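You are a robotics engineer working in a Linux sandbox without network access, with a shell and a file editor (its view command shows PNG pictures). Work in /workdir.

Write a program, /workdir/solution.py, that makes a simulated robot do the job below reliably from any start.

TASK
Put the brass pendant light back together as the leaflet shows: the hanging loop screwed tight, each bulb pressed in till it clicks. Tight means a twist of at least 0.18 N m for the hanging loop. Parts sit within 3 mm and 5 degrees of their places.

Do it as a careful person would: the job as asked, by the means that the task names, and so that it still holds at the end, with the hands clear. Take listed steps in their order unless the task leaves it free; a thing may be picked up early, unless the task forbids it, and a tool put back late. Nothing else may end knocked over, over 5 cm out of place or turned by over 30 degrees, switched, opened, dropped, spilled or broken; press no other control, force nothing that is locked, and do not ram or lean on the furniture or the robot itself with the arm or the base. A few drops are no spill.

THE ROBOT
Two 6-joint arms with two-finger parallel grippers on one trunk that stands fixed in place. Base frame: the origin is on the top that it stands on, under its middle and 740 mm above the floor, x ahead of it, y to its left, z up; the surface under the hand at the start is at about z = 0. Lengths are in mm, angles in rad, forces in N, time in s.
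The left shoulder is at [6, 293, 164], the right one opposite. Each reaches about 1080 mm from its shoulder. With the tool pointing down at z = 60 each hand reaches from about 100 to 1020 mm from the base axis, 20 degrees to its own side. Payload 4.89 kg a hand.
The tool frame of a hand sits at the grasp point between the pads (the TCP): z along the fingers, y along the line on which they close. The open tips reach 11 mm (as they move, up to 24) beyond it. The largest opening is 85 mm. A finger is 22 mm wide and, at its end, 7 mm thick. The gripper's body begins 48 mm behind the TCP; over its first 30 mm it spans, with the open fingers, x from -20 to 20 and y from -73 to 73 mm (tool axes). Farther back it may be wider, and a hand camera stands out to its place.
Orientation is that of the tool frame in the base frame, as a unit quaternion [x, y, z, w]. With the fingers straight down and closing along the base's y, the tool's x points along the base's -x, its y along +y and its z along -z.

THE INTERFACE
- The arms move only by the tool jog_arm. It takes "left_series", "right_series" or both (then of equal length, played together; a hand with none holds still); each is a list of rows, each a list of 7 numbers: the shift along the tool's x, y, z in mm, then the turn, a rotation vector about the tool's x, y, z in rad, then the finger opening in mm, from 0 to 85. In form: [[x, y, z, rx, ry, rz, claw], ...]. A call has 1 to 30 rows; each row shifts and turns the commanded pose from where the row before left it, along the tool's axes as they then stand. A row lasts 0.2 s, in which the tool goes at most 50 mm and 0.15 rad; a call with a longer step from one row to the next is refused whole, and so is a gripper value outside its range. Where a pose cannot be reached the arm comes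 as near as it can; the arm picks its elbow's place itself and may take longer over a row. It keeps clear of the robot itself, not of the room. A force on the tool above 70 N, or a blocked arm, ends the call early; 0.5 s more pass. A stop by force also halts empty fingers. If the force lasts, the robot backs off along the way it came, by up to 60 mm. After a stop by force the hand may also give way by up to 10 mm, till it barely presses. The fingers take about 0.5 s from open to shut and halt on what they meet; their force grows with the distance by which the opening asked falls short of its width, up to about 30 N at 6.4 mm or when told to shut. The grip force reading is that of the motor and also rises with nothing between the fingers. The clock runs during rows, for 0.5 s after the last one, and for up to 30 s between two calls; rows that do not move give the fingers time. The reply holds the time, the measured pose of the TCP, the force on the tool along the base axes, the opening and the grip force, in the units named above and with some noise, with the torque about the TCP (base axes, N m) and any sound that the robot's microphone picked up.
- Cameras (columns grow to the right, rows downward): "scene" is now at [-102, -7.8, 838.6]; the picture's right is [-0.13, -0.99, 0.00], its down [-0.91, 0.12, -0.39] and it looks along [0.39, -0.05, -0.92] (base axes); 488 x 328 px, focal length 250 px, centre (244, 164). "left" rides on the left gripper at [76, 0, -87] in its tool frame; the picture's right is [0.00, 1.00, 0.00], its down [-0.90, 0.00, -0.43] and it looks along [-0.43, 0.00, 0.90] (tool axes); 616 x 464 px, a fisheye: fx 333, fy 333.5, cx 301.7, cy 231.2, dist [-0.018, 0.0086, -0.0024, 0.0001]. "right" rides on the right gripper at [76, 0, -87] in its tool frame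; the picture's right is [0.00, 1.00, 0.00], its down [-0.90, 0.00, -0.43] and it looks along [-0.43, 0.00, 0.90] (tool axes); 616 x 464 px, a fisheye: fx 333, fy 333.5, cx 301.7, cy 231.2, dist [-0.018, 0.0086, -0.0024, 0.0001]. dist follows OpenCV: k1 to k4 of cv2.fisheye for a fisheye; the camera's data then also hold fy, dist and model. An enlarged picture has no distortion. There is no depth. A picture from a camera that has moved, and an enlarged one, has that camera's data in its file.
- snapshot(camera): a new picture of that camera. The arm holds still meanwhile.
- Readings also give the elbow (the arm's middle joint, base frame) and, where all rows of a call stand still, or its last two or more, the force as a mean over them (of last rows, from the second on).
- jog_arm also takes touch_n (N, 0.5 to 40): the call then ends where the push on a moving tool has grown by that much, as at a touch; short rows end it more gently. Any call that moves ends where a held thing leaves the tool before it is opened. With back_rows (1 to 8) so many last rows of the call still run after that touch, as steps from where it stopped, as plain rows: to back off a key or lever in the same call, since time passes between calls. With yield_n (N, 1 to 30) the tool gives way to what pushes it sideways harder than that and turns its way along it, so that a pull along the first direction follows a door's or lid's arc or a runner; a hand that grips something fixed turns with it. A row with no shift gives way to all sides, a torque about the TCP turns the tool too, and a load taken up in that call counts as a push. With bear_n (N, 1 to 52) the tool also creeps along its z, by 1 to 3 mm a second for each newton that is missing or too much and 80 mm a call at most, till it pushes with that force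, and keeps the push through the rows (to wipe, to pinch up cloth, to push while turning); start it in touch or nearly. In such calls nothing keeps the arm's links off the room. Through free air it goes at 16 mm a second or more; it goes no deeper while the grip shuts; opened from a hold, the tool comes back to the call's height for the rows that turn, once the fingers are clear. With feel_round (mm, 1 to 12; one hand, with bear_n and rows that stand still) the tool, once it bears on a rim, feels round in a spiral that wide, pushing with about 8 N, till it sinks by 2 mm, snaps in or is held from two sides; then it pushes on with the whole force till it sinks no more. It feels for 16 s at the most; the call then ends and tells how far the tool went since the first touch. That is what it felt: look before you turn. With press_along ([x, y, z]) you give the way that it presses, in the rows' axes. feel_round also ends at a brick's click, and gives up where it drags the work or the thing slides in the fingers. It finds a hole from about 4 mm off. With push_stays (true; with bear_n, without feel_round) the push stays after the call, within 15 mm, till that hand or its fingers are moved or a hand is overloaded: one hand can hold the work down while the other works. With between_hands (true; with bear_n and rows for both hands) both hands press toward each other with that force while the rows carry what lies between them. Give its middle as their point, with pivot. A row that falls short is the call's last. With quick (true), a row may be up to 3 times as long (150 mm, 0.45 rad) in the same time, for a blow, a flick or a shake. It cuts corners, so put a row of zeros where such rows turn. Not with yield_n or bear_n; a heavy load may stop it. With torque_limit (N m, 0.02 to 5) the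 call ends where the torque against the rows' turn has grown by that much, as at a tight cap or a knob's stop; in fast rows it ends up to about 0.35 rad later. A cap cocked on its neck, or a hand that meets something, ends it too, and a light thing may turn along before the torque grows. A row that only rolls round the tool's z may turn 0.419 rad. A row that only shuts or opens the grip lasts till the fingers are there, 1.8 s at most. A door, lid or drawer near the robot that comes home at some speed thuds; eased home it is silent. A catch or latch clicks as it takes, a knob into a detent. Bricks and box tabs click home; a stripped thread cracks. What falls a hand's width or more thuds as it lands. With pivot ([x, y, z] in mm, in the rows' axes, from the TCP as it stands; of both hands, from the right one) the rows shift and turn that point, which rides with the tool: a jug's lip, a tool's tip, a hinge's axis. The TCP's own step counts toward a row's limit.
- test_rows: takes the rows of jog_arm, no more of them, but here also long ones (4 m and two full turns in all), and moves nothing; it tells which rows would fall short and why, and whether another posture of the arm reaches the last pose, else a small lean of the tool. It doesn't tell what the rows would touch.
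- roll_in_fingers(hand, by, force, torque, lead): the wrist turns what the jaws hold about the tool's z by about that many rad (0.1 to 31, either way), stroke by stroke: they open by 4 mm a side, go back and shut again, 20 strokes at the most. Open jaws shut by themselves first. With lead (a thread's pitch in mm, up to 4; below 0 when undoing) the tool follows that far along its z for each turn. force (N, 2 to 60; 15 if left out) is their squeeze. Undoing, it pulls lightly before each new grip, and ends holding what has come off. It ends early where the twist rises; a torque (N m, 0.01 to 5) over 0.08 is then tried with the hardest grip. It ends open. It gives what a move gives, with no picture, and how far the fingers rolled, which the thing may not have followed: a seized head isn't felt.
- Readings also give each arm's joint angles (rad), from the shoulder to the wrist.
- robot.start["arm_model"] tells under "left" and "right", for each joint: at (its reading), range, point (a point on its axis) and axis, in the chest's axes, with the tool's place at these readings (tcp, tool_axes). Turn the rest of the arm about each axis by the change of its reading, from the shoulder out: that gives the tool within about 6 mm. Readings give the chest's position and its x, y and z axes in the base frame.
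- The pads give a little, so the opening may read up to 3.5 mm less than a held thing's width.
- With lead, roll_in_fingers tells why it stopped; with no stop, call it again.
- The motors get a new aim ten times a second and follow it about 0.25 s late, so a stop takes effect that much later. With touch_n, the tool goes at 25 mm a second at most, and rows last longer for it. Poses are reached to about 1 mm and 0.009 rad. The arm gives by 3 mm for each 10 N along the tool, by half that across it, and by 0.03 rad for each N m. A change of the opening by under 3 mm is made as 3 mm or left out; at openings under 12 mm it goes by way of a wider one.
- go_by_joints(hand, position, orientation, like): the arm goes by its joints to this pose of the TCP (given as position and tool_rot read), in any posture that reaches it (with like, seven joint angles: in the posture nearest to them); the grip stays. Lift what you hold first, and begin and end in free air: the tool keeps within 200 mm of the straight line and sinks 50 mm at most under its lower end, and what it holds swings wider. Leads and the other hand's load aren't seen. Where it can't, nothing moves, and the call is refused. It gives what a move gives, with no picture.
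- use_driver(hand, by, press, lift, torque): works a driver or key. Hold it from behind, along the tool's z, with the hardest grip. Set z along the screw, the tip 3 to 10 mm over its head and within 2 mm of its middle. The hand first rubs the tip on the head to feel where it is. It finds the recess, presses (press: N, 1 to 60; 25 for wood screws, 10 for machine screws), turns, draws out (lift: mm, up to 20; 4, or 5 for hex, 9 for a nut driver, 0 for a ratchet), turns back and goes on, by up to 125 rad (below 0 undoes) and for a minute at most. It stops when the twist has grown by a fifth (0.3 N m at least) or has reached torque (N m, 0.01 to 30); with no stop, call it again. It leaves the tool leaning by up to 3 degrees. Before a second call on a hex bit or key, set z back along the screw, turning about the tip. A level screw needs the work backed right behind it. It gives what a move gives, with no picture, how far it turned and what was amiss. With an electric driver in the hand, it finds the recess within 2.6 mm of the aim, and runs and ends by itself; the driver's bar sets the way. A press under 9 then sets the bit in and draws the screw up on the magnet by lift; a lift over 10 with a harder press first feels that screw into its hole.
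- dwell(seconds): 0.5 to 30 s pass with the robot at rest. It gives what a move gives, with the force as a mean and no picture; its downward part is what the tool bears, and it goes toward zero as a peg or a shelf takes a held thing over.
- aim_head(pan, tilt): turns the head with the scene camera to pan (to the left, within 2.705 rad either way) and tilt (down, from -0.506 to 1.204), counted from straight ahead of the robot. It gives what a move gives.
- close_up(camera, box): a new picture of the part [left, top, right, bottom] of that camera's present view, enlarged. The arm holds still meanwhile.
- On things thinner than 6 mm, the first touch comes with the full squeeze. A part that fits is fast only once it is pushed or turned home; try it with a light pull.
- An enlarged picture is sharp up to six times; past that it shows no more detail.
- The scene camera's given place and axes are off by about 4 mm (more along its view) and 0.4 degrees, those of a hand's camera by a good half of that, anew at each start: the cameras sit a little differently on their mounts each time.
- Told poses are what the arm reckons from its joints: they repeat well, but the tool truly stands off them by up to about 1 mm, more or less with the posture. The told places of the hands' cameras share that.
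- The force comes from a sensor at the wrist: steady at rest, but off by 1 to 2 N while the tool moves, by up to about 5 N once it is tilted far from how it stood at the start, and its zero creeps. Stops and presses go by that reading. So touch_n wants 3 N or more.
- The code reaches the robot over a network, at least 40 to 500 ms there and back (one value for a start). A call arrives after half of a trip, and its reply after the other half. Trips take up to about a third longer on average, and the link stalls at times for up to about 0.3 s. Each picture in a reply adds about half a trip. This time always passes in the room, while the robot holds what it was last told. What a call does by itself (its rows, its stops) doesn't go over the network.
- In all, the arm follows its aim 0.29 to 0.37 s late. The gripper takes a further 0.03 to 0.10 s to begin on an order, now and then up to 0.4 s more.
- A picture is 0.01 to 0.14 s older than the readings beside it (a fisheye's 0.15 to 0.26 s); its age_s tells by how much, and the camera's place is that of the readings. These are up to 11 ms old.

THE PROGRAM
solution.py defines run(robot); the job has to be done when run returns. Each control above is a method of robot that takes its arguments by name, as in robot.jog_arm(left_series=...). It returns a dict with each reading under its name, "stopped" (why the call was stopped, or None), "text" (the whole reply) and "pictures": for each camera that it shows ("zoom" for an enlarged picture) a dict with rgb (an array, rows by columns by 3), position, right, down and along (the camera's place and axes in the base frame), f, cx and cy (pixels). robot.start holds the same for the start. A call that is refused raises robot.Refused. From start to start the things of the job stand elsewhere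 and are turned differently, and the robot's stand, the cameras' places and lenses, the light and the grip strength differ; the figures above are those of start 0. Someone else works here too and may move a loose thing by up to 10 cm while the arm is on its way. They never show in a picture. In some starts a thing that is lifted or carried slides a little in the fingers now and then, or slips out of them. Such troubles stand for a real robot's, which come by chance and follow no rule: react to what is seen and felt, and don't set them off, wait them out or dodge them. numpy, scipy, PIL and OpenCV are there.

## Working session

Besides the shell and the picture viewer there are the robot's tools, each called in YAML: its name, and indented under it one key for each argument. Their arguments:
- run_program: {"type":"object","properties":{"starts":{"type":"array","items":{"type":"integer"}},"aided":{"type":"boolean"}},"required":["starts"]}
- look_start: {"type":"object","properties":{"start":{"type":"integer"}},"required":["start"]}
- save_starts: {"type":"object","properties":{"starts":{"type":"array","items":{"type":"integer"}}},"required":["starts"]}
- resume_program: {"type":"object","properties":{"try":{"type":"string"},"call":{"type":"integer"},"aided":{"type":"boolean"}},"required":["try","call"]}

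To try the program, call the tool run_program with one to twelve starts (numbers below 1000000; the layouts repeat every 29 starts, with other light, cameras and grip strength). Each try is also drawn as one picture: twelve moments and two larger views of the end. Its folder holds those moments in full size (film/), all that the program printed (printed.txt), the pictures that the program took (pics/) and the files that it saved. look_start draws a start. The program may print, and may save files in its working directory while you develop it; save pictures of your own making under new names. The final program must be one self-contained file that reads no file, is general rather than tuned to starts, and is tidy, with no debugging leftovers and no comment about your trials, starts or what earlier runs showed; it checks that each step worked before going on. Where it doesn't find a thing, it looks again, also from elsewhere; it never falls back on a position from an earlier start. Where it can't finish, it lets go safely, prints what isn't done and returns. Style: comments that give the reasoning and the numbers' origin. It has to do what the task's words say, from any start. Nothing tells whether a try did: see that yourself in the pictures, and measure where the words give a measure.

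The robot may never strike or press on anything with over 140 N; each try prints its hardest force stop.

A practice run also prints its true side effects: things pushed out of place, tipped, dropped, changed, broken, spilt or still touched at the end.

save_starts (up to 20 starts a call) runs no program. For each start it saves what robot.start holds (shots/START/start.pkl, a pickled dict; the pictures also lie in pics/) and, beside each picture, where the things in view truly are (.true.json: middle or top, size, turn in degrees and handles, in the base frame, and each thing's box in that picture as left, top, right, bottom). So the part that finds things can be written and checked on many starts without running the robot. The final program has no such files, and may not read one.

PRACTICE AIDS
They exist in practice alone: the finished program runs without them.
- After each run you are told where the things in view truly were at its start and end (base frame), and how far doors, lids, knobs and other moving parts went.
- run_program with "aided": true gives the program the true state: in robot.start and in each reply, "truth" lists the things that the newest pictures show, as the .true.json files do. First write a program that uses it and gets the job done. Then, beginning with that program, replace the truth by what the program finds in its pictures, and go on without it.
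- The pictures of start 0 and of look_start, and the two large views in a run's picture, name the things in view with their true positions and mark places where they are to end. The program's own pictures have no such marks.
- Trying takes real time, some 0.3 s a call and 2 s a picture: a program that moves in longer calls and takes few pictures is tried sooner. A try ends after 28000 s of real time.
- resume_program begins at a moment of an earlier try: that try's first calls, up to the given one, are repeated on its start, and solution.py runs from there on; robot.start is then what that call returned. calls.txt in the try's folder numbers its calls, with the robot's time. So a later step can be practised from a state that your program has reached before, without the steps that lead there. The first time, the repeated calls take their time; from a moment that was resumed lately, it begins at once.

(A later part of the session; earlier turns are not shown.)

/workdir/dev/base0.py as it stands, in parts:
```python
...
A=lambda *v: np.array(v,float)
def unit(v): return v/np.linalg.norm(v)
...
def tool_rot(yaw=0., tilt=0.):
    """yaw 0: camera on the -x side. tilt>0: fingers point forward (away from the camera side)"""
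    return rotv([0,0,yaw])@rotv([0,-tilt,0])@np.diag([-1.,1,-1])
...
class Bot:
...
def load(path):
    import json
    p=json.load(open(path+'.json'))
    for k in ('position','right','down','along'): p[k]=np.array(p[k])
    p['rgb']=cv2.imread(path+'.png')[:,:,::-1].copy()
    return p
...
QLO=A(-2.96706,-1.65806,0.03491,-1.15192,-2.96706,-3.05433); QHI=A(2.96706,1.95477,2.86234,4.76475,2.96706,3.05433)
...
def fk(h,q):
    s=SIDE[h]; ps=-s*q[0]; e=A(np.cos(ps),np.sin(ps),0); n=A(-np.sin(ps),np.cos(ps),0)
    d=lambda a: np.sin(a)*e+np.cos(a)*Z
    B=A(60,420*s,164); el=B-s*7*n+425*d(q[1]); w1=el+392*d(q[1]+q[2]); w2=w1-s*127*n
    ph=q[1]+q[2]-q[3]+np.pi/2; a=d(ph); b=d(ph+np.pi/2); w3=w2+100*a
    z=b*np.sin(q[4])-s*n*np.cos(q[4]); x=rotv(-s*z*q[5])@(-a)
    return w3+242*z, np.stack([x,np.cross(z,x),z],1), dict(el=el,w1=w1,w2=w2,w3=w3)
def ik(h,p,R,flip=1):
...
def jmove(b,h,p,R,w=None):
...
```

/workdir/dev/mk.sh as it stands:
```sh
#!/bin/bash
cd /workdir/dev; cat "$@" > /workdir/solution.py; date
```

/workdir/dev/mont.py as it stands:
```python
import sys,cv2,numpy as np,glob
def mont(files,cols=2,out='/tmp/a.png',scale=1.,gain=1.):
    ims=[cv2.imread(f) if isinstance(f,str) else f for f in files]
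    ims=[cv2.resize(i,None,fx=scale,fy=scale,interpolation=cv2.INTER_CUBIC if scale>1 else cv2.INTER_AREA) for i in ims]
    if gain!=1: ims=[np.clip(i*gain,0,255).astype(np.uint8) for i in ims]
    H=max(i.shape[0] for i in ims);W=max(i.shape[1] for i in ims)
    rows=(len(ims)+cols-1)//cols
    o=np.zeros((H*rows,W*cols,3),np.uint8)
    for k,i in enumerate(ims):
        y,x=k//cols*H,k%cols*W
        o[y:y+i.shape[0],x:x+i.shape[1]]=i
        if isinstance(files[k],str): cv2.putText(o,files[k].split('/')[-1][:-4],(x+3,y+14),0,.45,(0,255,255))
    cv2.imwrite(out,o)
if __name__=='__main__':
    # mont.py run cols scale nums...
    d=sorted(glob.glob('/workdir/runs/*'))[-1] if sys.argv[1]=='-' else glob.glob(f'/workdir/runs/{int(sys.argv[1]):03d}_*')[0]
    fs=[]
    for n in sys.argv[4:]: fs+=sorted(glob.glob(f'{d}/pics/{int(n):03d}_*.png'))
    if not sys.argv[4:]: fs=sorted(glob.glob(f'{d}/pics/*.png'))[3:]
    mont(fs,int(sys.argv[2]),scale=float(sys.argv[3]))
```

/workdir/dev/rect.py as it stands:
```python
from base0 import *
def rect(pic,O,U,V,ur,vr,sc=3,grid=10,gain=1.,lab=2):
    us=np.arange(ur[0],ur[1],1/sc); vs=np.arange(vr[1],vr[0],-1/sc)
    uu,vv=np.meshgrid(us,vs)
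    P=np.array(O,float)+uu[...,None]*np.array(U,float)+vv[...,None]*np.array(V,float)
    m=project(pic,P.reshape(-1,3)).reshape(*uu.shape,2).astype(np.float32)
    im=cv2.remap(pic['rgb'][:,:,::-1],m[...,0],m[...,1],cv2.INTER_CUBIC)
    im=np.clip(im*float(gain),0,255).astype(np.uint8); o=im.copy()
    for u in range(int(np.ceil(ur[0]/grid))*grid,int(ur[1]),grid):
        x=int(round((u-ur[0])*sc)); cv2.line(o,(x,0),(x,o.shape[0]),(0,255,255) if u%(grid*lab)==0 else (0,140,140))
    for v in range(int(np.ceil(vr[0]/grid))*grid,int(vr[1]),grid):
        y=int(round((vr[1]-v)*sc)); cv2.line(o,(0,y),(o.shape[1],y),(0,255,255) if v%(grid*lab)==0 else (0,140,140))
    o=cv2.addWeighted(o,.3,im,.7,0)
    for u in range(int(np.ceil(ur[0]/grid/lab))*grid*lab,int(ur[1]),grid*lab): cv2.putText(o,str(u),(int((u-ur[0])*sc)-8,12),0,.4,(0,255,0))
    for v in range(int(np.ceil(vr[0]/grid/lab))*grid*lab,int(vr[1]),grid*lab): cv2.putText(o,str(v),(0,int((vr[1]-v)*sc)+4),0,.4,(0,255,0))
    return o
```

run_program:
  starts: [11]

```text
start 11: the program ran to its end; ended at 40 s after 50 calls; force stops 0; side effects: none; picture: runs/008_start11/film.png
truly, at the start (base frame, mm): amber glass dish middle [304.0, 42.0, 7.0], turned -57.0 degrees; candle sleeve middle [454.0, -273.0, 22.0], turned 76.0 degrees; frosted glass shade middle [529.0, -290.0, 50.0], turned 14.0 degrees; amber glass dish middle [167.0, 53.0, 7.0], turned -117.0 degrees; candle sleeve middle [338.0, 248.0, 22.0], turned -133.0 degrees; frosted glass shade middle [336.0, -256.0, 50.0], turned -21.0 degrees; amber glass dish middle [182.0, 233.0, 7.0], turned 157.0 degrees; candle sleeve middle [288.0, 149.0, 22.0], turned -129.0 degrees; frosted glass shade middle [468.0, -426.0, 50.0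], turned 144.0 degrees; blue glass column middle [404.0, 74.0, 35.0], turned 150.0 degrees; brass collar middle [420.0, 144.0, 10.0], turned -44.0 degrees; candle bulb middle [449.0, -335.0, 10.0], turned 51.0 degrees; candle bulb middle [221.0, -184.0, 10.0], turned 49.0 degrees; candle bulb middle [351.0, -365.0, 10.0], turned -5.0 degrees; hanging loop middle [150.0, -179.0, 9.0], turned -78.0 degrees; leaflet middle [599.0, 170.0, 133.0], turned -90.0 degrees
truly, at the end (base frame, mm): amber glass dish middle [304.0, 42.0, 7.0], turned -57.0 degrees; candle sleeve middle [454.0, -273.0, 22.0], turned 76.0 degrees; frosted glass shade middle [529.0, -290.0, 50.0], turned 14.0 degrees; amber glass dish middle [167.0, 53.0, 7.0], turned -117.0 degrees; candle sleeve middle [338.0, 248.0, 22.0], turned -133.0 degrees; frosted glass shade middle [336.0, -256.0, 50.0], turned -21.0 degrees; amber glass dish middle [182.0, 233.0, 7.0], turned 157.0 degrees; candle sleeve middle [288.0, 149.0, 22.0], turned -129.0 degrees; frosted glass shade middle [468.0, -426.0, 50.0], turned 144.0 degrees; blue glass column middle [404.0, 74.0, 35.0], turned 150.0 degrees; brass collar middle [420.0, 144.0, 10.0], turned -44.0 degrees; candle bulb middle [449.0, -335.0, 10.0], turned 51.0 degrees; candle bulb middle [221.0, -184.0, 10.0], turned 49.0 degrees; candle bulb middle [351.0, -365.0, 10.0], turned -5.0 degrees; hanging loop middle [150.0, -179.0, 9.0], turned -78.0 degrees; bulb rack middle [230.0, -385.0, 7.0], turned -90.0 degrees
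2, 0.471, 0.0, 1.333, 1.805, 1.574, -0.716]
t=31.8 left to [ 404.  -175.1  210. ] err [ 0.  -0.  -0.1] 0.0052 F [0.1, 0.1, -0.1] w 85.1 stop None pics []
[0.706, 0.708, 0.001, 0.0] [0.852, 0.471, 0.0, 1.333, 1.805, 1.574, -0.716]
t=32.7 left to [ 404.  -175.1  210. ] err [ 0.  -0.  -0.1] 0.0060 F [0.1, 0.1, 0.1] w 85.1 stop None pics []
[0.706, 0.708, 0.003, -0.006] [0.852, 0.478, 0.0, 1.321, 1.787, 1.576, -0.716]
t=33.6 left to [ 404.  -175.1  210. ] err [ 0.1 -0.1 -0.1] 0.0082 F [0.2, 0.5, 0.1] w 85.1 stop None pics []
[0.706, 0.708, 0.003, -0.006] [0.852, 0.478, 0.0, 1.321, 1.787, 1.576, -0.716]
t=34.5 left to [ 404.  -175.1  210. ] err [ 0.  -0.  -0.1] 0.0029 F [-0.1, 0.0, 0.5] w 85.1 stop None pics []
[0.706, 0.708, 0.001, 0.0] [0.852, 0.471, 0.0, 1.333, 1.806, 1.574, -0.716]
t=35.4 left to [ 404.  -175.1  210. ] err [ 0.  -0.  -0.1] 0.0029 F [0.3, 0.2, 0.1] w 85.1 stop None pics []
[0.706, 0.708, 0.001, 0.0] [0.852, 0.471, 0.0, 1.333, 1.805, 1.574, -0.716]
t=36.4 left to [ 404.  -175.1  210. ] err [ 0.   0.1 -0.1] 0.0051 F [0.2, 0.2, 0.3] w 85.1 stop None pics []
[0.706, 0.708, 0.001, 0.0] [0.852, 0.471, 0.0, 1.333, 1.805, 1.574, -0.716]
t=37.3 left to [ 404.  -175.1  210. ] err [ 0.   0.1 -0.2] 0.0048 F [0.3, -0.2, 0.0] w 85.1 stop None pics []
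[0.706, 0.708, -0.001, -0.004] [0.85, 0.475, 0.0, 1.326, 1.794, 1.569, -0.717]
t=38.2 left to [ 404.  -175.1  210. ] err [ 0.  -0.  -0.2] 0.0051 F [0.4, -0.5, -0.1] w 85.1 stop None pics []
[0.706, 0.708, -0.001, -0.004] [0.85, 0.475, 0.0, 1.328, 1.794, 1.569, -0.717]
t=39.1 left to [ 404.  -175.1  210. ] err [ 0.  -0.  -0.2] 0.0048 F [0.3, -0.2, -0.1] w 85.1 stop None pics []
[0.706, 0.708, -0.001, -0.004] [0.85, 0.475, 0.0, 1.328, 1.794, 1.569, -0.717]
t=40.0 left to [ 404.  -175.1  210. ] err [ 0.  -0.  -0.1] 0.0044 F [0.3, -0.4, 0.0] w 85.1 stop None pics []
[0.706, 0.708, -0.001, -0.003] [0.85, 0.475, 0.0, 1.328, 1.794, 1.569, -0.717]
{'stopped': None, 'text': 'every row is in reach', 'every row is in reach': '', 'pictures': {}}
{'stopped': None, 'text': 'every row is in reach', 'every row is in reach': '', 'pictures': {}}
{'stopped': None, 'text': 'left hand would fall short: row 3, 4 (row 3: joint 6 at its end (1 is at the shoulder); short by 1.0 mm and 1.658 rad; no clear posture reaches the last pose from here)', 'left hand would fall short': 'row 3, 4 (row 3: joint 6 at its end (1 is at the shoulder); short by 1.0 mm and 1.658 rad; no clear posture reaches the last pose from here)', 'pictures': {}}
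```

```bash
cd /workdir; d=$(ls -d runs/* | tail -1); echo $d; ls $d/pics | grep png | tr '\n' ' '; cat $d/printed.txt | cut -c1-600 | head -42; cd dev; python3 mont.py - 4 0.62
```

```text
runs/008_start11
000_left.png 000_right.png 000_scene.png 005_left.png 006_zoom.png 007_zoom.png 008_zoom.png 009_zoom.png 010_zoom.png 012_zoom.png 013_zoom.png 017_left.png 018_zoom.png 019_zoom.png 022_left.png 023_zoom.png 025_left.png 026_zoom.png t=2.1 right J to [ 450 -500  400] q [-0.55 -0.26  1.66  1.4   1.57 -0.55] err [-0.7  0.4  0.4] 0.0045 stop None
t=5.2 left J to [330 150 330] q [ 0.43 -0.32  1.88  1.56  1.57 -1.14] err [-0.1  0.1  0.1] 0.0041 stop None
t=7.3 left J to [300.     9.52 187.05] q [ 0.36 -0.18  2.5   2.68  0.81 -1.07] err [-0.1   0.18  0.15] 0.0047 stop None
t=10.1 left J to [318.97 100.08 115.23] q [ 0.37 -0.19  2.48  2.49  1.27 -0.99] err [-0.37  0.12  0.27] 0.0062 stop None
t=12.2 left J to [330 100 300] q [ 0.54 -0.22  1.89  1.66  1.57 -1.03] err [-1.1  0.2  0.5] 0.0060 stop None
t=13.9 left J to [304 -34 160] q [ 0.81  0.12  1.94  2.06  1.57 -0.76] err [-0.8 -0.1 -0.3] 0.0049 stop None
t=16.0 left J to [ 300 -175  230] q [ 0.98  0.35  1.45  1.81  1.57 -0.59] err [0.1 0.1 0.1] 0.0066 stop None
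t=17.7 left J to [ 404 -175  210] q [ 0.85  0.47  1.33  1.8   1.57 -0.72] err [ 0.1 -0.1 -0.4] 0.0035 stop None
t=19.0 left to [ 404.3 -175.   210. ] err [-0.2  0.1 -0.1] 0.0029 F [-0.6, 0.1, -0.1] w 85.1 stop None pics []
[0.706, 0.708, 0.001, 0.0] [0.852, 0.471, 0.0, 1.333, 1.805, 1.574, -0.716]
t=19.9 left to [ 404.6 -175.   210. ] err [ 0.3 -0.2 -0.1] 0.0029 F [-0.5, -0.2, 0.0] w 85.1 stop None pics []
[0.706, 0.708, 0.001, 0.0] [0.85, 0.473, 0.0, 1.332, 1.805, 1.574, -0.717]
t=20.8 left to [ 404.9 -175.   210. ] err [-0.1 -0.2 -0.1] 0.0029 F [-0.6, -0.1, -0.2] w 85.1 stop None pics []
[0.706, 0.708, 0.001, 0.0] [0.85, 0.473, 0.0, 1.332, 1.805, 1.574, -0.717]
t=21.7 left to [ 404.6 -175.   210. ] err [ 0.2 -0.3 -0.1] 0.0029 F [-0.7, 0.2, 0.0] w 85.1 stop None pics []
[0.706, 0.708, 0.001, 0.0] [0.85, 0.473, 0.0, 1.332, 1.805, 1.574, -0.717]
t=22.6 left to [ 404.3 -175.   210. ] err [-0.2  0.2 -0.3] 0.0029 F [-0.4, -0.4, 0.2] w 85.1 stop None pics []
[0.706, 0.708, 0.001, 0.0] [0.852, 0.471, 0.0, 1.333, 1.805, 1.574, -0.716]
t=23.6 left to [ 404. -175.  210.] err [ 0.2  0.2 -0.3] 0.0029 F [-0.5, -0.2, 0.4] w 85.1 stop None pics []
[0.706, 0.708, 0.001, 0.0] [0.852, 0.471, 0.0, 1.333, 1.805, 1.574, -0.716]
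t=24.5 left to [ 404.  -174.7  210. ] err [ 0.2 -0.1 -0.3] 0.0029 F [-0.4, -0.1, 0.3] w 85.1 stop None pics []
[0.706, 0.708, 0.001, 0.0] [0.852, 0.471, 0.0, 1.333, 1.805, 1.574, -0.716]
t=25.4 left to [ 404.  -174.4  210. ] err [ 0.4  0.4 -0.3] 0.0029 F [-0.4, -0.2, 0.2] w 85.1 stop None pics []
[0.706, 0.708, 0.001, 0.0] [0.85, 0.469, 0.0, 1.337, 1.806, 1.574, -0.717]
t=26.3 left to [ 404.  -174.1  210. ] err [ 0.4 -0.  -0.3] 0.0029 F [-0.6, -0.4, 0.2] w 85.1 stop None pics []
[0.706, 0.708, 0.001, 0.0] [0.85, 0.469, 0.0, 1.337, 1.806, 1.574, -0.717]
t=27.2 left to [ 404.  -174.6  210. ] err [ 0.4  0.5 -0.3] 0.0029 F [-0.2, -0.3, 0.0] w 85.1 stop None pics []
[0.706, 0.708, 0.001, 0.0] [0.85, 0.469, 0.0, 1.337, 1.806, 1.574, -0.717]
t=28.1 left to [ 404.  -175.1  210. ] err [-0.2 -0.1 -0.3] 0.0029 F [-0.6, -0.2, 0.2] w 85.1 stop None pics []
[0.706, 0.708, 0.001, 0.0] [0.852, 0.471, 0.0, 1.333, 1.805, 1.574, -0.716]
t=29.1 left to [ 404.  -175.1  210.5] err [-0.2  0.2  0.2] 0.0029 F [-0.2, -0.1, -0.2] w 85.1 stop None pics []
[0.706, 0.708, 0.001, 0.0] [0.852, 0.471, 0.0, 1.332, 1.803, 1.574, -0.716]
t=30.0 left to [ 404.  -175.1  210. ] err [ 0.  -0.  -0.2] 0.0029 F [-0.1, 0.0, -0.3] w 85.1 stop None pics []
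[0.706, 0.708, 0.001, 0.0] [0.852, 0.471, 0.0, 1.333, 1.805, 1.574, -0.716]
t=30.9 left to [ 404.  -175.1  210. ] err [ 0.  -0.  -0.1] 0.0029 F [-0.3, -0.1, -0.2] w 85.1 stop None pics []
[0.706, 0.708, 0.001, 0.0] [0.852, 0.471, 0.0, 1.333, 1.805, 1.574, -0.716]
t=31.8 left to [ 404.  -175.1  210. ] err [ 0.  -0.  -0.1] 0.0052 F [0.1, 0.1, -0.1] w 85.1 stop None pics []
[0.706, 0.708, 0.001, 0.0] [0.852, 0.471, 0.0, 1.333, 1.805, 1.574, -0.716]
t=32.7 left to [ 404.  -175.1  210. ] err [ 0.  -0.  -0.1] 0.0060 F [0.1, 0.1, 0.1] w 85.1 stop None pics []
[0.706, 0.708, 0.003, -0.006] [0.852, 0.478, 0.0, 1.321, 1.787, 1.576, -0.716]
t=33.6 left to [ 404.  -175.1  210. ] err [ 0.1 -0.1 -0.1] 0.0082 F [0.2, 0.5, 0.1] w 85.1 stop None pics []
[0.706, 0.708, 0.003, -0.006] [0.852, 0.478, 0.0, 1.321, 1.787, 1.576, -0.716]
```

View /tmp/a.png

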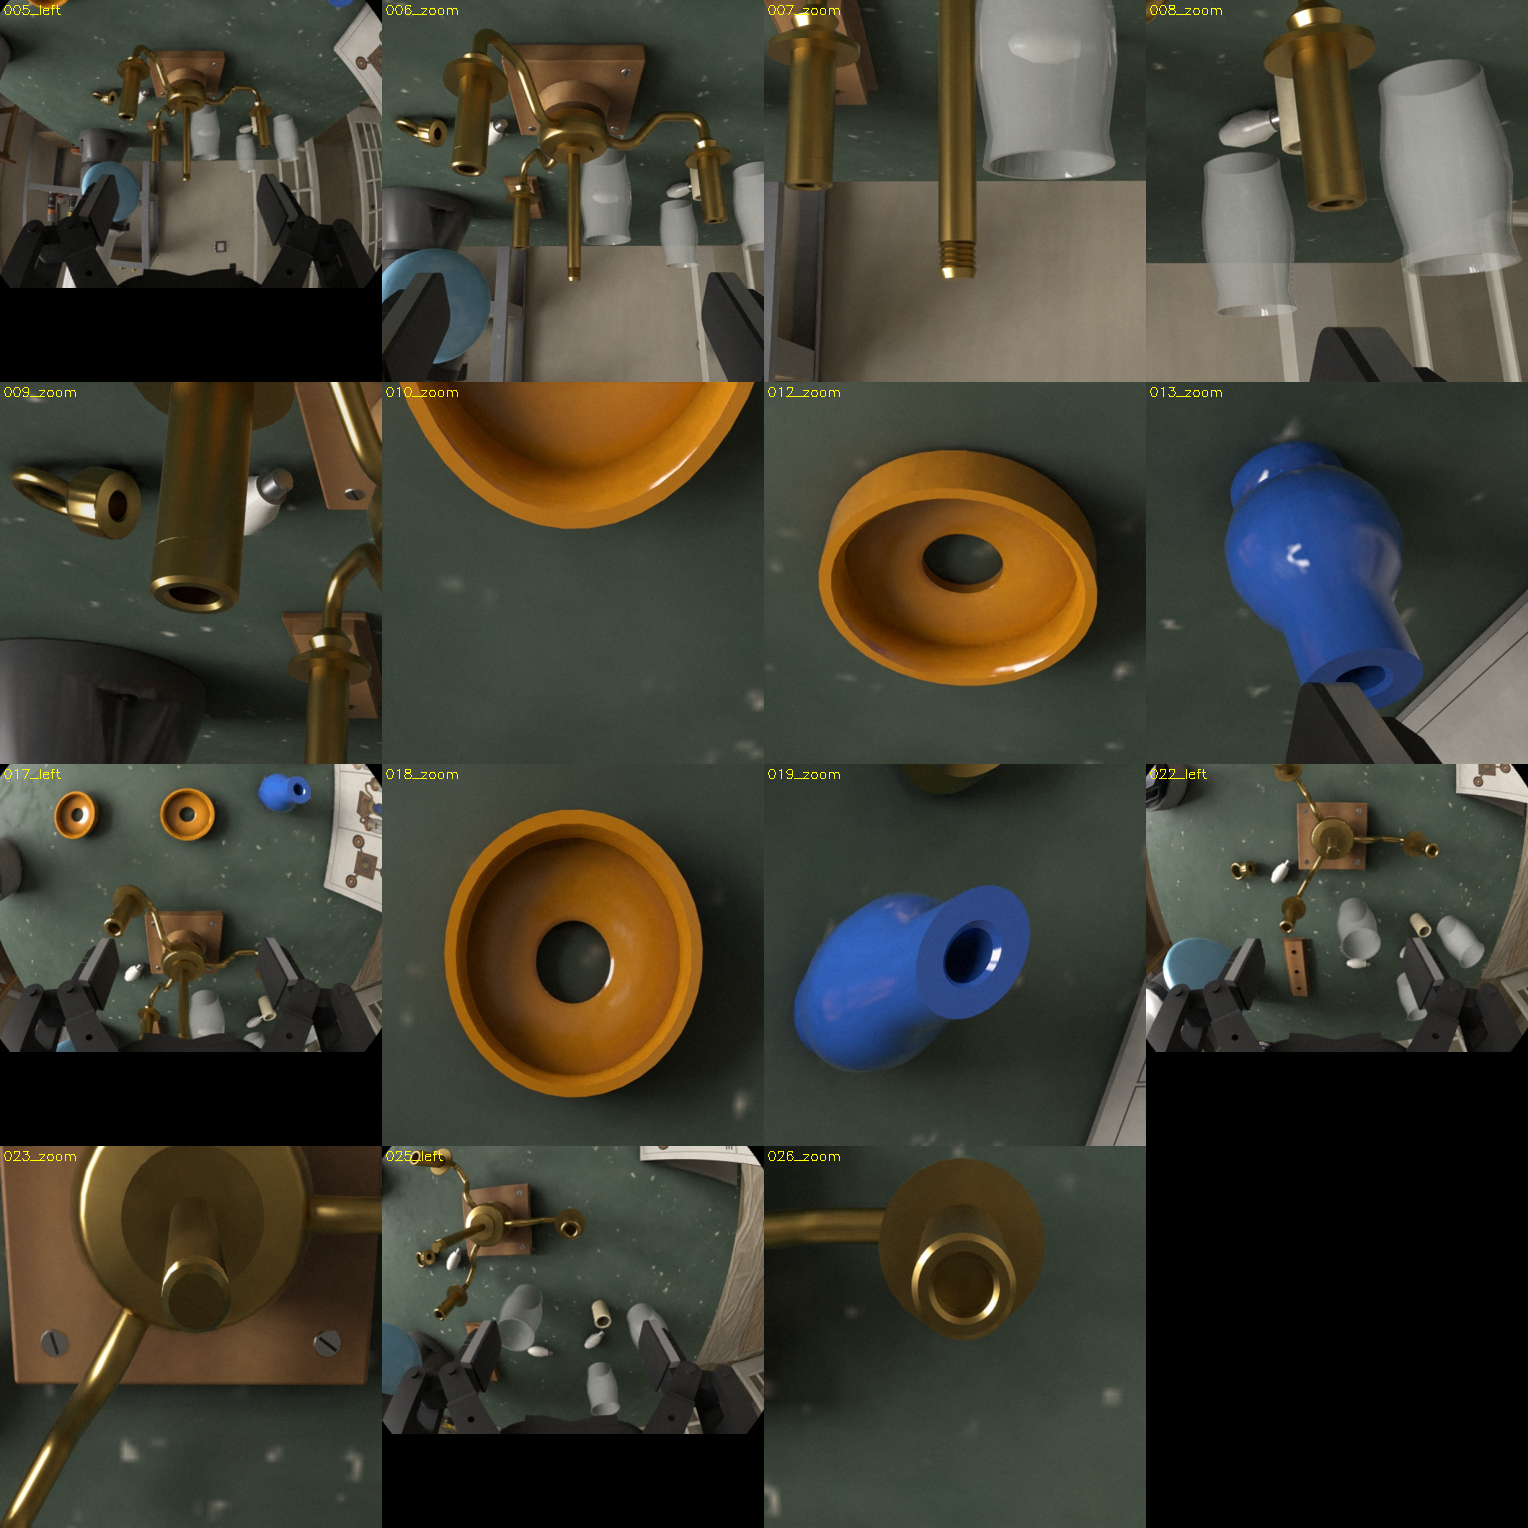

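```bash
cd /workdir/dev; python3 - <<'EOF'
from rect import *; from mont import mont
d='/workdir/runs/008_start11/pics/'
C=[300,-135,0]
a=rect(load(d+'006_zoom'),C,[1,0,0],[0,0,1],(-50,135),(0,175),4.5,grid=5,lab=2,gain=1.3)
b=rect(load(d+'007_zoom'),C,[1,0,0],[0,0,1],(-15,15),(125,170),12,grid=1,lab=4,gain=1.3)
c=rect(load(d+'008_zoom'),C,[1,0,0],[0,0,1],(85,125),(65,135),11,grid=2,lab=2,gain=1.3)
H=max(i.shape[0] for i in (a,b,c))
cv2.imwrite('/tmp/a.png',np.hstack([np.pad(i,((0,H-i.shape[0]),(0,0),(0,0))) for i in (a,b,c)]))
e=load(d+'013_zoom'); v=A(404,74,0)-e['position']; v[2]=0; v=unit(v)
ims=[rect(load(d+'026_zoom'),[300,-135,122],[1,0,0],[0,1,0],(90,120),(-15,15),16,grid=1,lab=4,gain=1.3),
rect(load(d+'023_zoom'),[300,-135,161],[1,0,0],[0,1,0],(-15,15),(-15,15),16,grid=1,lab=4,gain=1.3),
rect(load(d+'022_left'),[300,-135,14],[1,0,0],[0,1,0],(-60,60),(-60,60),4,grid=5,lab=2,gain=1.3),
rect(load(d+'018_zoom'),[304,42,14],[1,0,0],[0,1,0],(-32,32),(-32,32),8,grid=2,lab=2),
rect(load(d+'019_zoom'),[404,74,70],[1,0,0],[0,1,0],(-16,16),(-16,16),16,grid=1,lab=4),
rect(e,[404,74,0],[-v[1],v[0],0],[0,0,1],(-32,32),(-20,80),5,grid=2,lab=4,gain=1.3)]
mont(ims,3,'/tmp/b.png')
EOF
```

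```text
(no output)
```

View /tmp/a.png

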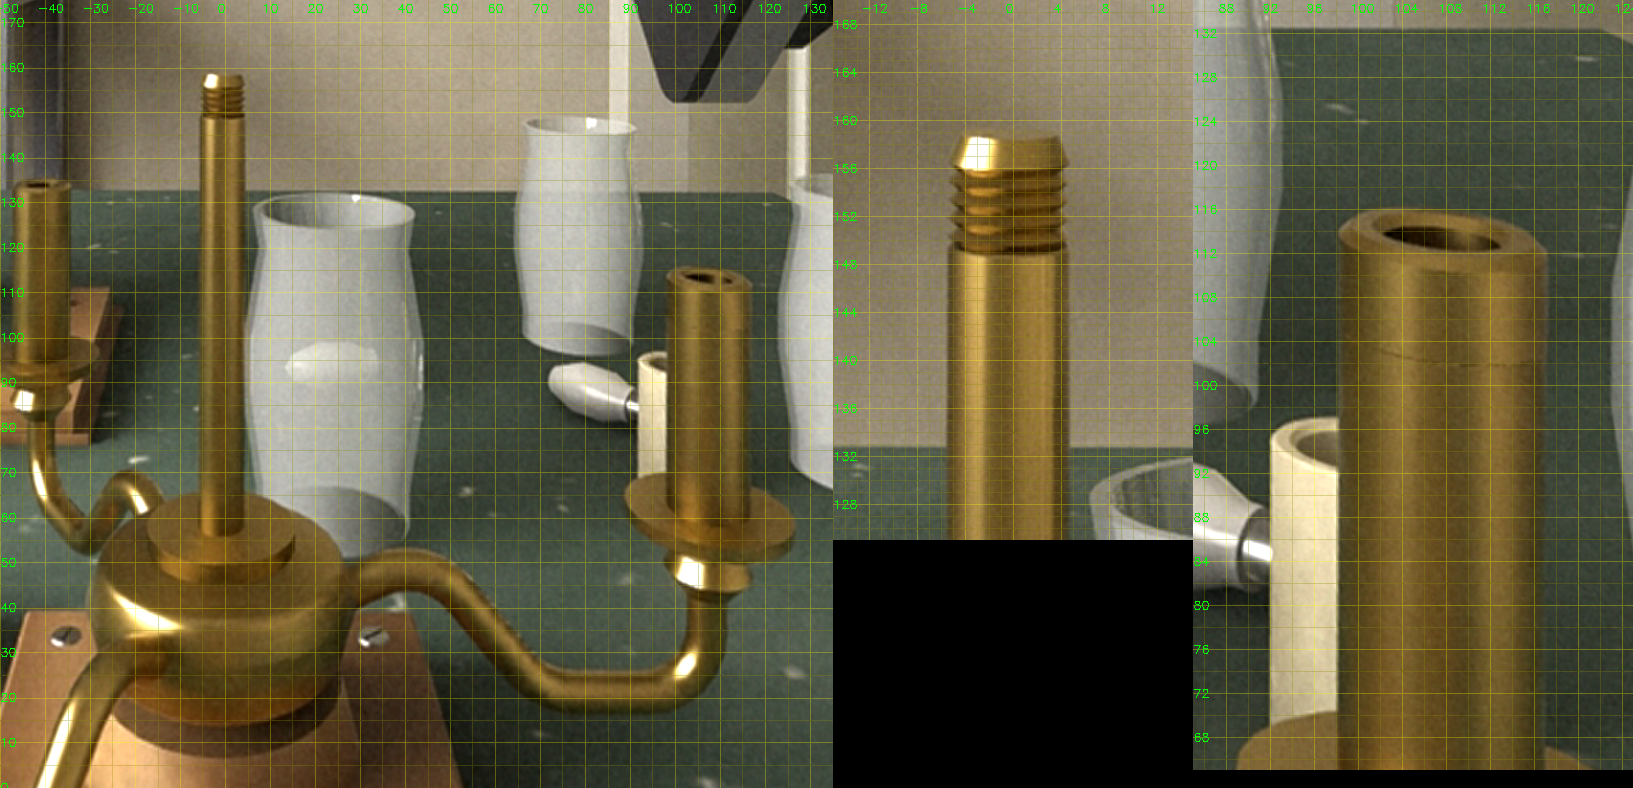

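View /tmp/b.png

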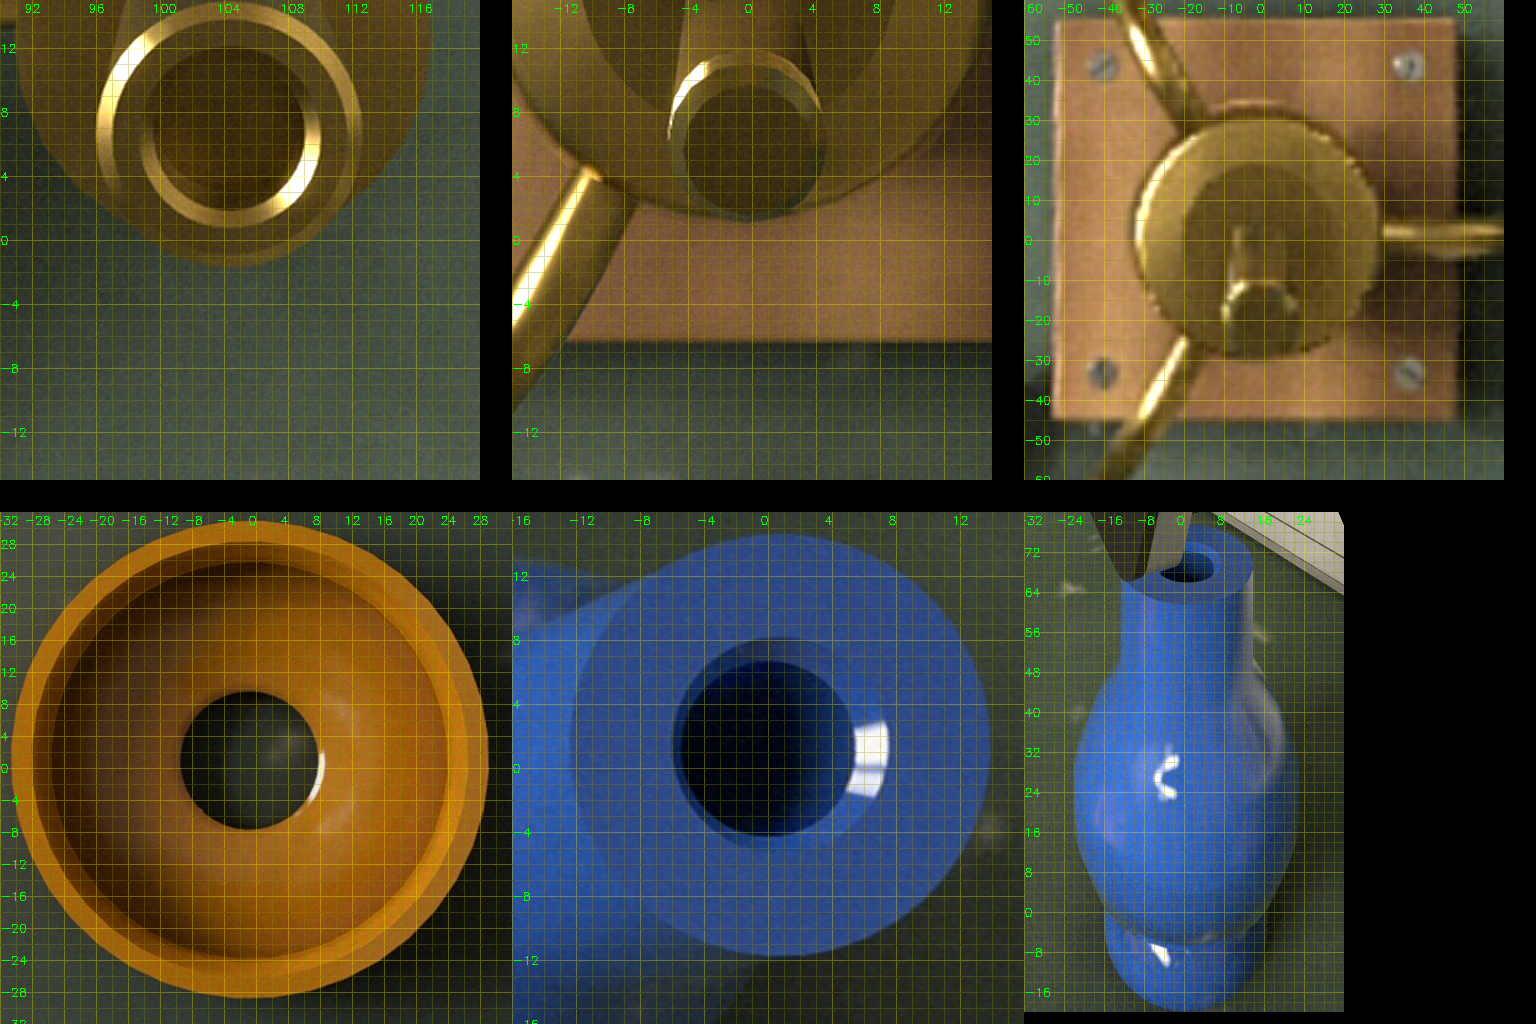

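```bash
cd /workdir/dev; python3 - <<'EOF'
from rect import *; from mont import mont
d='/workdir/runs/006_start11/pics/'
ims=[rect(load(d+'044_right'),[0,0,0],[1,0,0],[0,0,1],(-200,120),(-40,520),1.5,grid=20,lab=2,gain=1.6),
rect(load(d+'036_left'),[0,0,0],[0,1,0],[0,0,1],(-120,120),(-40,520),1.5,grid=20,lab=2,gain=1.6),
rect(load('/workdir/runs/005_start0/pics/009_right'),[0,0,0],[1,0,0],[0,0,1],(-200,120),(-40,520),1.5,grid=20,lab=2,gain=1.6)]
mont(ims,3)
ims=[]
for s in (0,4,15,17,18,11):
    ims.append(rect(load(f'/workdir/shots/{s}/pics/000_scene'),[0,0,0],[0,-1,0],[1,0,0],(-900,1100),(-400,900),.38,grid=100,lab=2,gain=1.4))
mont(ims,2,'/tmp/b.png')
EOF
cat > e5.py <<'EOF'
import re
def run(robot):
    b=Bot(robot); out=[]
    jmove(b,'left',[450,500,400],tool_rot(0))
    jmove(b,'right',[380,-300,330],tool_rot(0))
    rng=np.random.default_rng(0)
    h='right'
    def probe(p,R):
        z=R[:,2]; top=p-z*0+A(0,0,232)
        q0=np.delete(b.r[h+'_joint angles'],2); q1=ik(h,top,R)
        if q1 is None or (q1<QLO).any() or (q1>QHI).any(): return
        ps=[b.cmd[h]]+[fk(h,q0+(q1-q0)*i/6)[:2] for i in range(1,6)]+[(top-A(0,0,10*i),R) for i in range(24)]
        rows=[[*map(float,a[1].T@(c[0]-a[0])),*map(float,Rot.from_matrix(a[1].T@c[1]).as_rotvec()),85.] for a,c in zip(ps,ps[1:])]
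        try: t=robot.test_rows(right_series=rows)['text']
        except robot.Refused as e: t='refused '+str(e)
        out.append((p,R,q1,t))
    for i in range(260):
        rho=rng.uniform(140,290); be=rng.uniform(-.6,1.2); p=A(60+rho*np.cos(be),-420+rho*np.sin(be),25)
        probe(p,tool_rot(rng.uniform(-3.14,3.14),0 if i<170 else rng.uniform(-.7,.7)))
    for i in range(130):
        rho=rng.uniform(70,170); be=rng.uniform(-1.9,1.); p=A(rho*np.cos(be),rho*np.sin(be),25)
        probe(p,tool_rot(rng.uniform(-3.14,3.14),0))
    pickle.dump(out,open('probe1.pkl','wb'))
    print(len(out))
EOF
./mk.sh base0.py e5.py
```

```text
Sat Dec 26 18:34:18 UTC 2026
```

View /tmp/a.png

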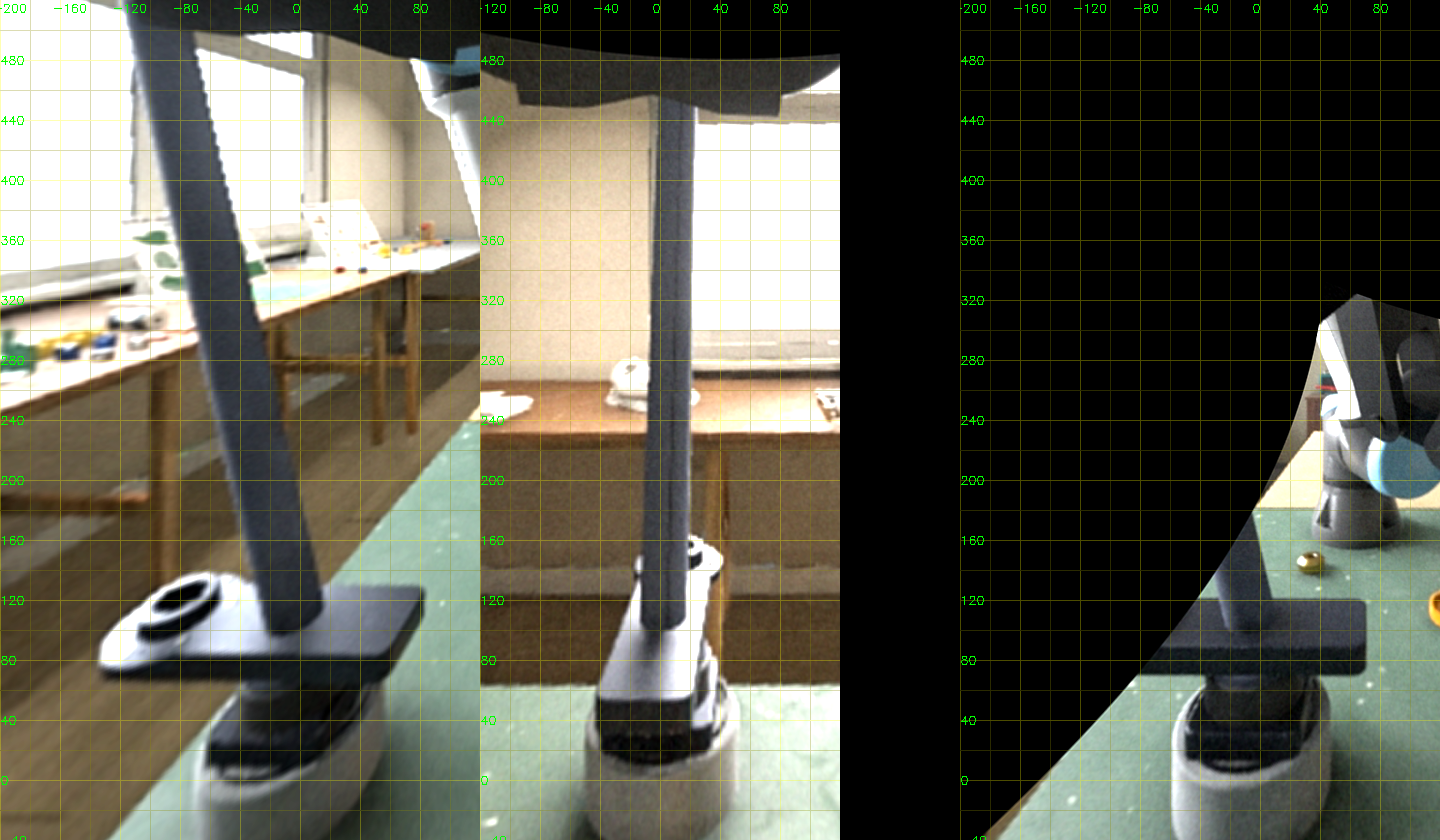

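View /tmp/b.png

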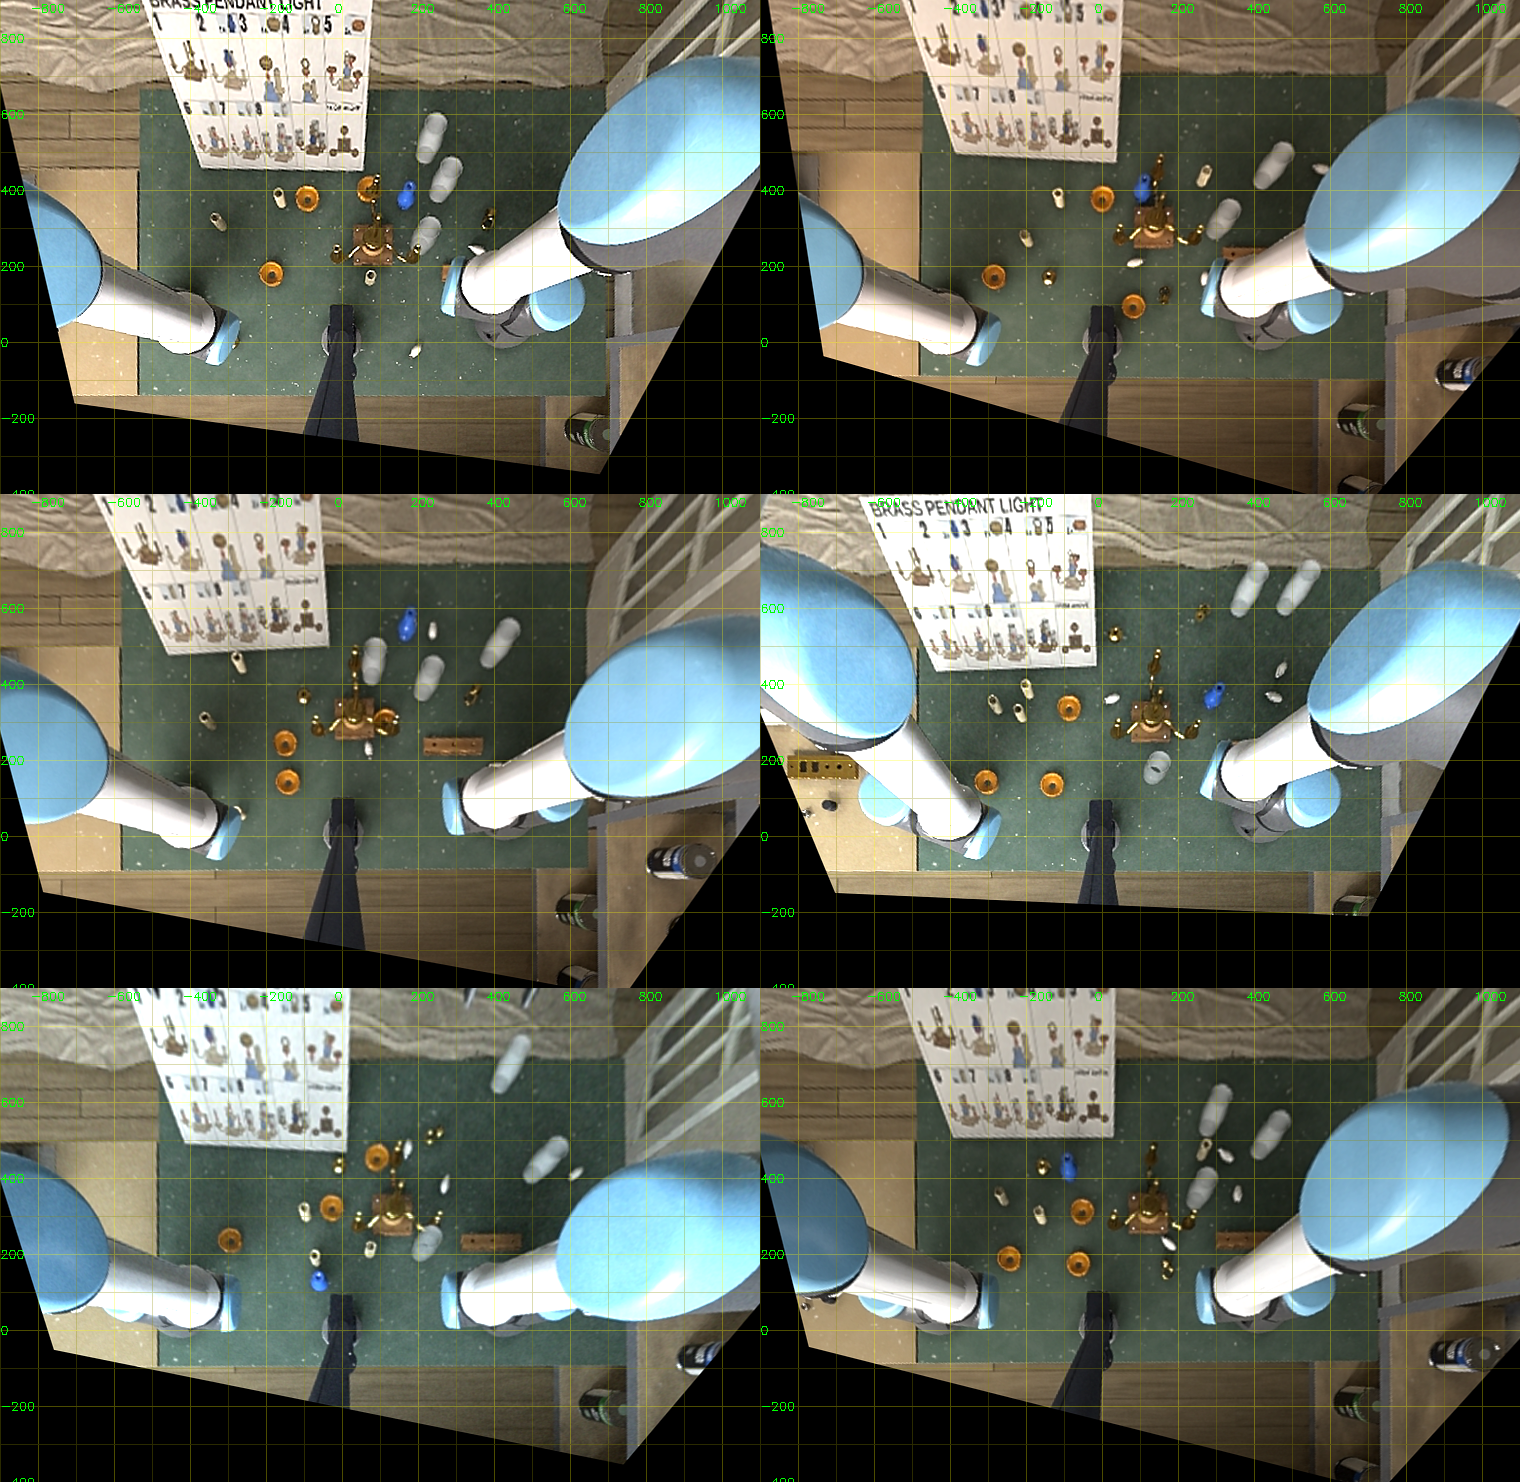

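run_program:
  starts: [11]

```text
start 11: the program ran to its end; ended at 50 s after 367 calls; force stops 0; side effects: none; picture: runs/009_start11/film.png
truly, at the start (base frame, mm): amber glass dish middle [304.0, 42.0, 7.0], turned -57.0 degrees; candle sleeve middle [454.0, -273.0, 22.0], turned 76.0 degrees; frosted glass shade middle [529.0, -290.0, 50.0], turned 14.0 degrees; amber glass dish middle [167.0, 53.0, 7.0], turned -117.0 degrees; candle sleeve middle [338.0, 248.0, 22.0], turned -133.0 degrees; frosted glass shade middle [336.0, -256.0, 50.0], turned -21.0 degrees; amber glass dish middle [182.0, 233.0, 7.0], turned 157.0 degrees; candle sleeve middle [288.0, 149.0, 22.0], turned -129.0 degrees; frosted glass shade middle [468.0, -426.0, 50.0], turned 144.0 degrees; blue glass column middle [404.0, 74.0, 35.0], turned 150.0 degrees; brass collar middle [420.0, 144.0, 10.0], turned -44.0 degrees; candle bulb middle [449.0, -335.0, 10.0], turned 51.0 degrees; candle bulb middle [221.0, -184.0, 10.0], turned 49.0 degrees; candle bulb middle [351.0, -365.0, 10.0], turned -5.0 degrees; hanging loop middle [150.0, -179.0, 9.0], turned -78.0 degrees; leaflet middle [599.0, 170.0, 133.0], turned -90.0 degrees
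truly, at the end (base frame, mm): amber glass dish middle [304.0, 42.0, 7.0], turned -57.0 degrees; candle sleeve middle [454.0, -273.0, 22.0], turned 76.0 degrees; frosted glass shade middle [529.0, -290.0, 50.0], turned 14.0 degrees; amber glass dish middle [167.0, 53.0, 7.0], turned -117.0 degrees; candle sleeve middle [338.0, 248.0, 22.0], turned -133.0 degrees; frosted glass shade middle [336.0, -256.0, 50.0], turned -21.0 degrees; amber glass dish middle [182.0, 233.0, 7.0], turned 157.0 degrees; candle sleeve middle [288.0, 149.0, 22.0], turned -129.0 degrees; frosted glass shade middle [468.0, -426.0, 50.0], turned 144.0 degrees; blue glass column middle [404.0, 74.0, 35.0], turned 150.0 degrees; brass collar middle [420.0, 144.0, 10.0], turned -44.0 degrees; candle bulb middle [449.0, -335.0, 10.0], turned 51.0 degrees; candle bulb middle [221.0, -184.0, 10.0], turned 49.0 degrees; candle bulb middle [351.0, -365.0, 10.0], turned -5.0 degrees; hanging loop middle [150.0, -179.0, 9.0], turned -78.0 degrees; bulb rack middle [230.0, -385.0, 7.0], turned -90.0 degrees
t=2.1 left J to [450 500 400] q [-0.55 -0.26  1.66  1.4   1.57 -0.55] err [-0.6  0.3 -0.1] 0.0045 stop None
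t=3.6 right J to [ 380 -300  330] q [-0.04 -0.43  1.95  1.52  1.57 -0.04] err [ 0.   0.5 -0.2] 0.0045 stop None
365
```

```bash
cd /workdir/dev; ls /workdir /workdir/runs/009_start11; python3 - <<'EOF'
from rect import *; from mont import mont
d='/workdir/runs/006_start11/pics/'
a=load(d+'008_scene'); b=load(d+'013_left')
ims=[rect(p,[0,y,0],[-1,0,0],[0,0,1],(-400,900),(-700,700),.35,grid=100,lab=2,gain=1.6) for p in (a,b) for y in (-800,-900,-1000)]
mont(ims,3)
EOF
python3 - <<'EOF'
import pickle,glob,re,sys
sys.path.insert(0,'/workdir/dev')
from base0 import *
f=glob.glob('/workdir/**/probe1.pkl',recursive=True)[0]
o=pickle.load(open(f,'rb'))
import collections
c=collections.Counter(re.sub(r'[\d.]+','#',re.sub(r'row [\d, ]+','row ',t)) for *_,t in o)
for k,v in c.most_common(12): print(v,k)
EOF
```

```text
/workdir:
dev
layouts.json
pics
runs
shots
solution.py
start0

/workdir/runs/009_start11:
calls.txt
film
film.png
pics
printed.txt
probe1.pkl
solution.py
173 every row is in reach
51 right hand would fall short: row (row : the arm would meet the robot's body; short by # mm and # rad; no clear posture reaches the last pose from here; it does with the tool turned by [-#, -#, #] rad about the base axes)
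49 right hand would fall short: row (row : the arm would meet the robot's body; short by # mm and # rad; no clear posture reaches the last pose from here; it does with the tool turned by [-#, #, #] rad about the base axes)
24 right hand would fall short: row (row : the arm would meet the robot's body; short by # mm and # rad; no clear posture reaches the last pose from here)
21 right hand would fall short: row (row : the arm would meet the robot's body; short by # mm and # rad; no clear posture reaches the last pose from here; it does with the tool turned by [#, #, #] rad about the base axes)
16 right hand would fall short: row (row : the arm would meet the robot's body; short by # mm and # rad; another posture of the arm reaches the last pose)
15 right hand would fall short: row (row : the arm would meet the robot's body; short by # mm and # rad; no clear posture reaches the last pose from here; it does with the tool turned by [#, -#, #] rad about the base axes)
6 right hand would fall short: row (row : the arm would meet the robot's body; short by # mm and # rad; no clear posture reaches the last pose from here; it does with the tool turned by [-#, #, -#] rad about the base axes)
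5 right hand would fall short: row (row : the arm would meet the robot's body; short by # mm and # rad; no clear posture reaches the last pose from here; it does with the tool turned by [-#, -#, -#] rad about the base axes)
3 right hand would fall short: row (row : the arm would meet the robot's body; short by # mm and # rad; no clear posture reaches the last pose from here; it does with the tool turned by [#, #, -#] rad about the base axes)
2 right hand would fall short: row (row : the arm would meet the other arm; short by # mm and # rad; another posture of the arm reaches the last pose)
```

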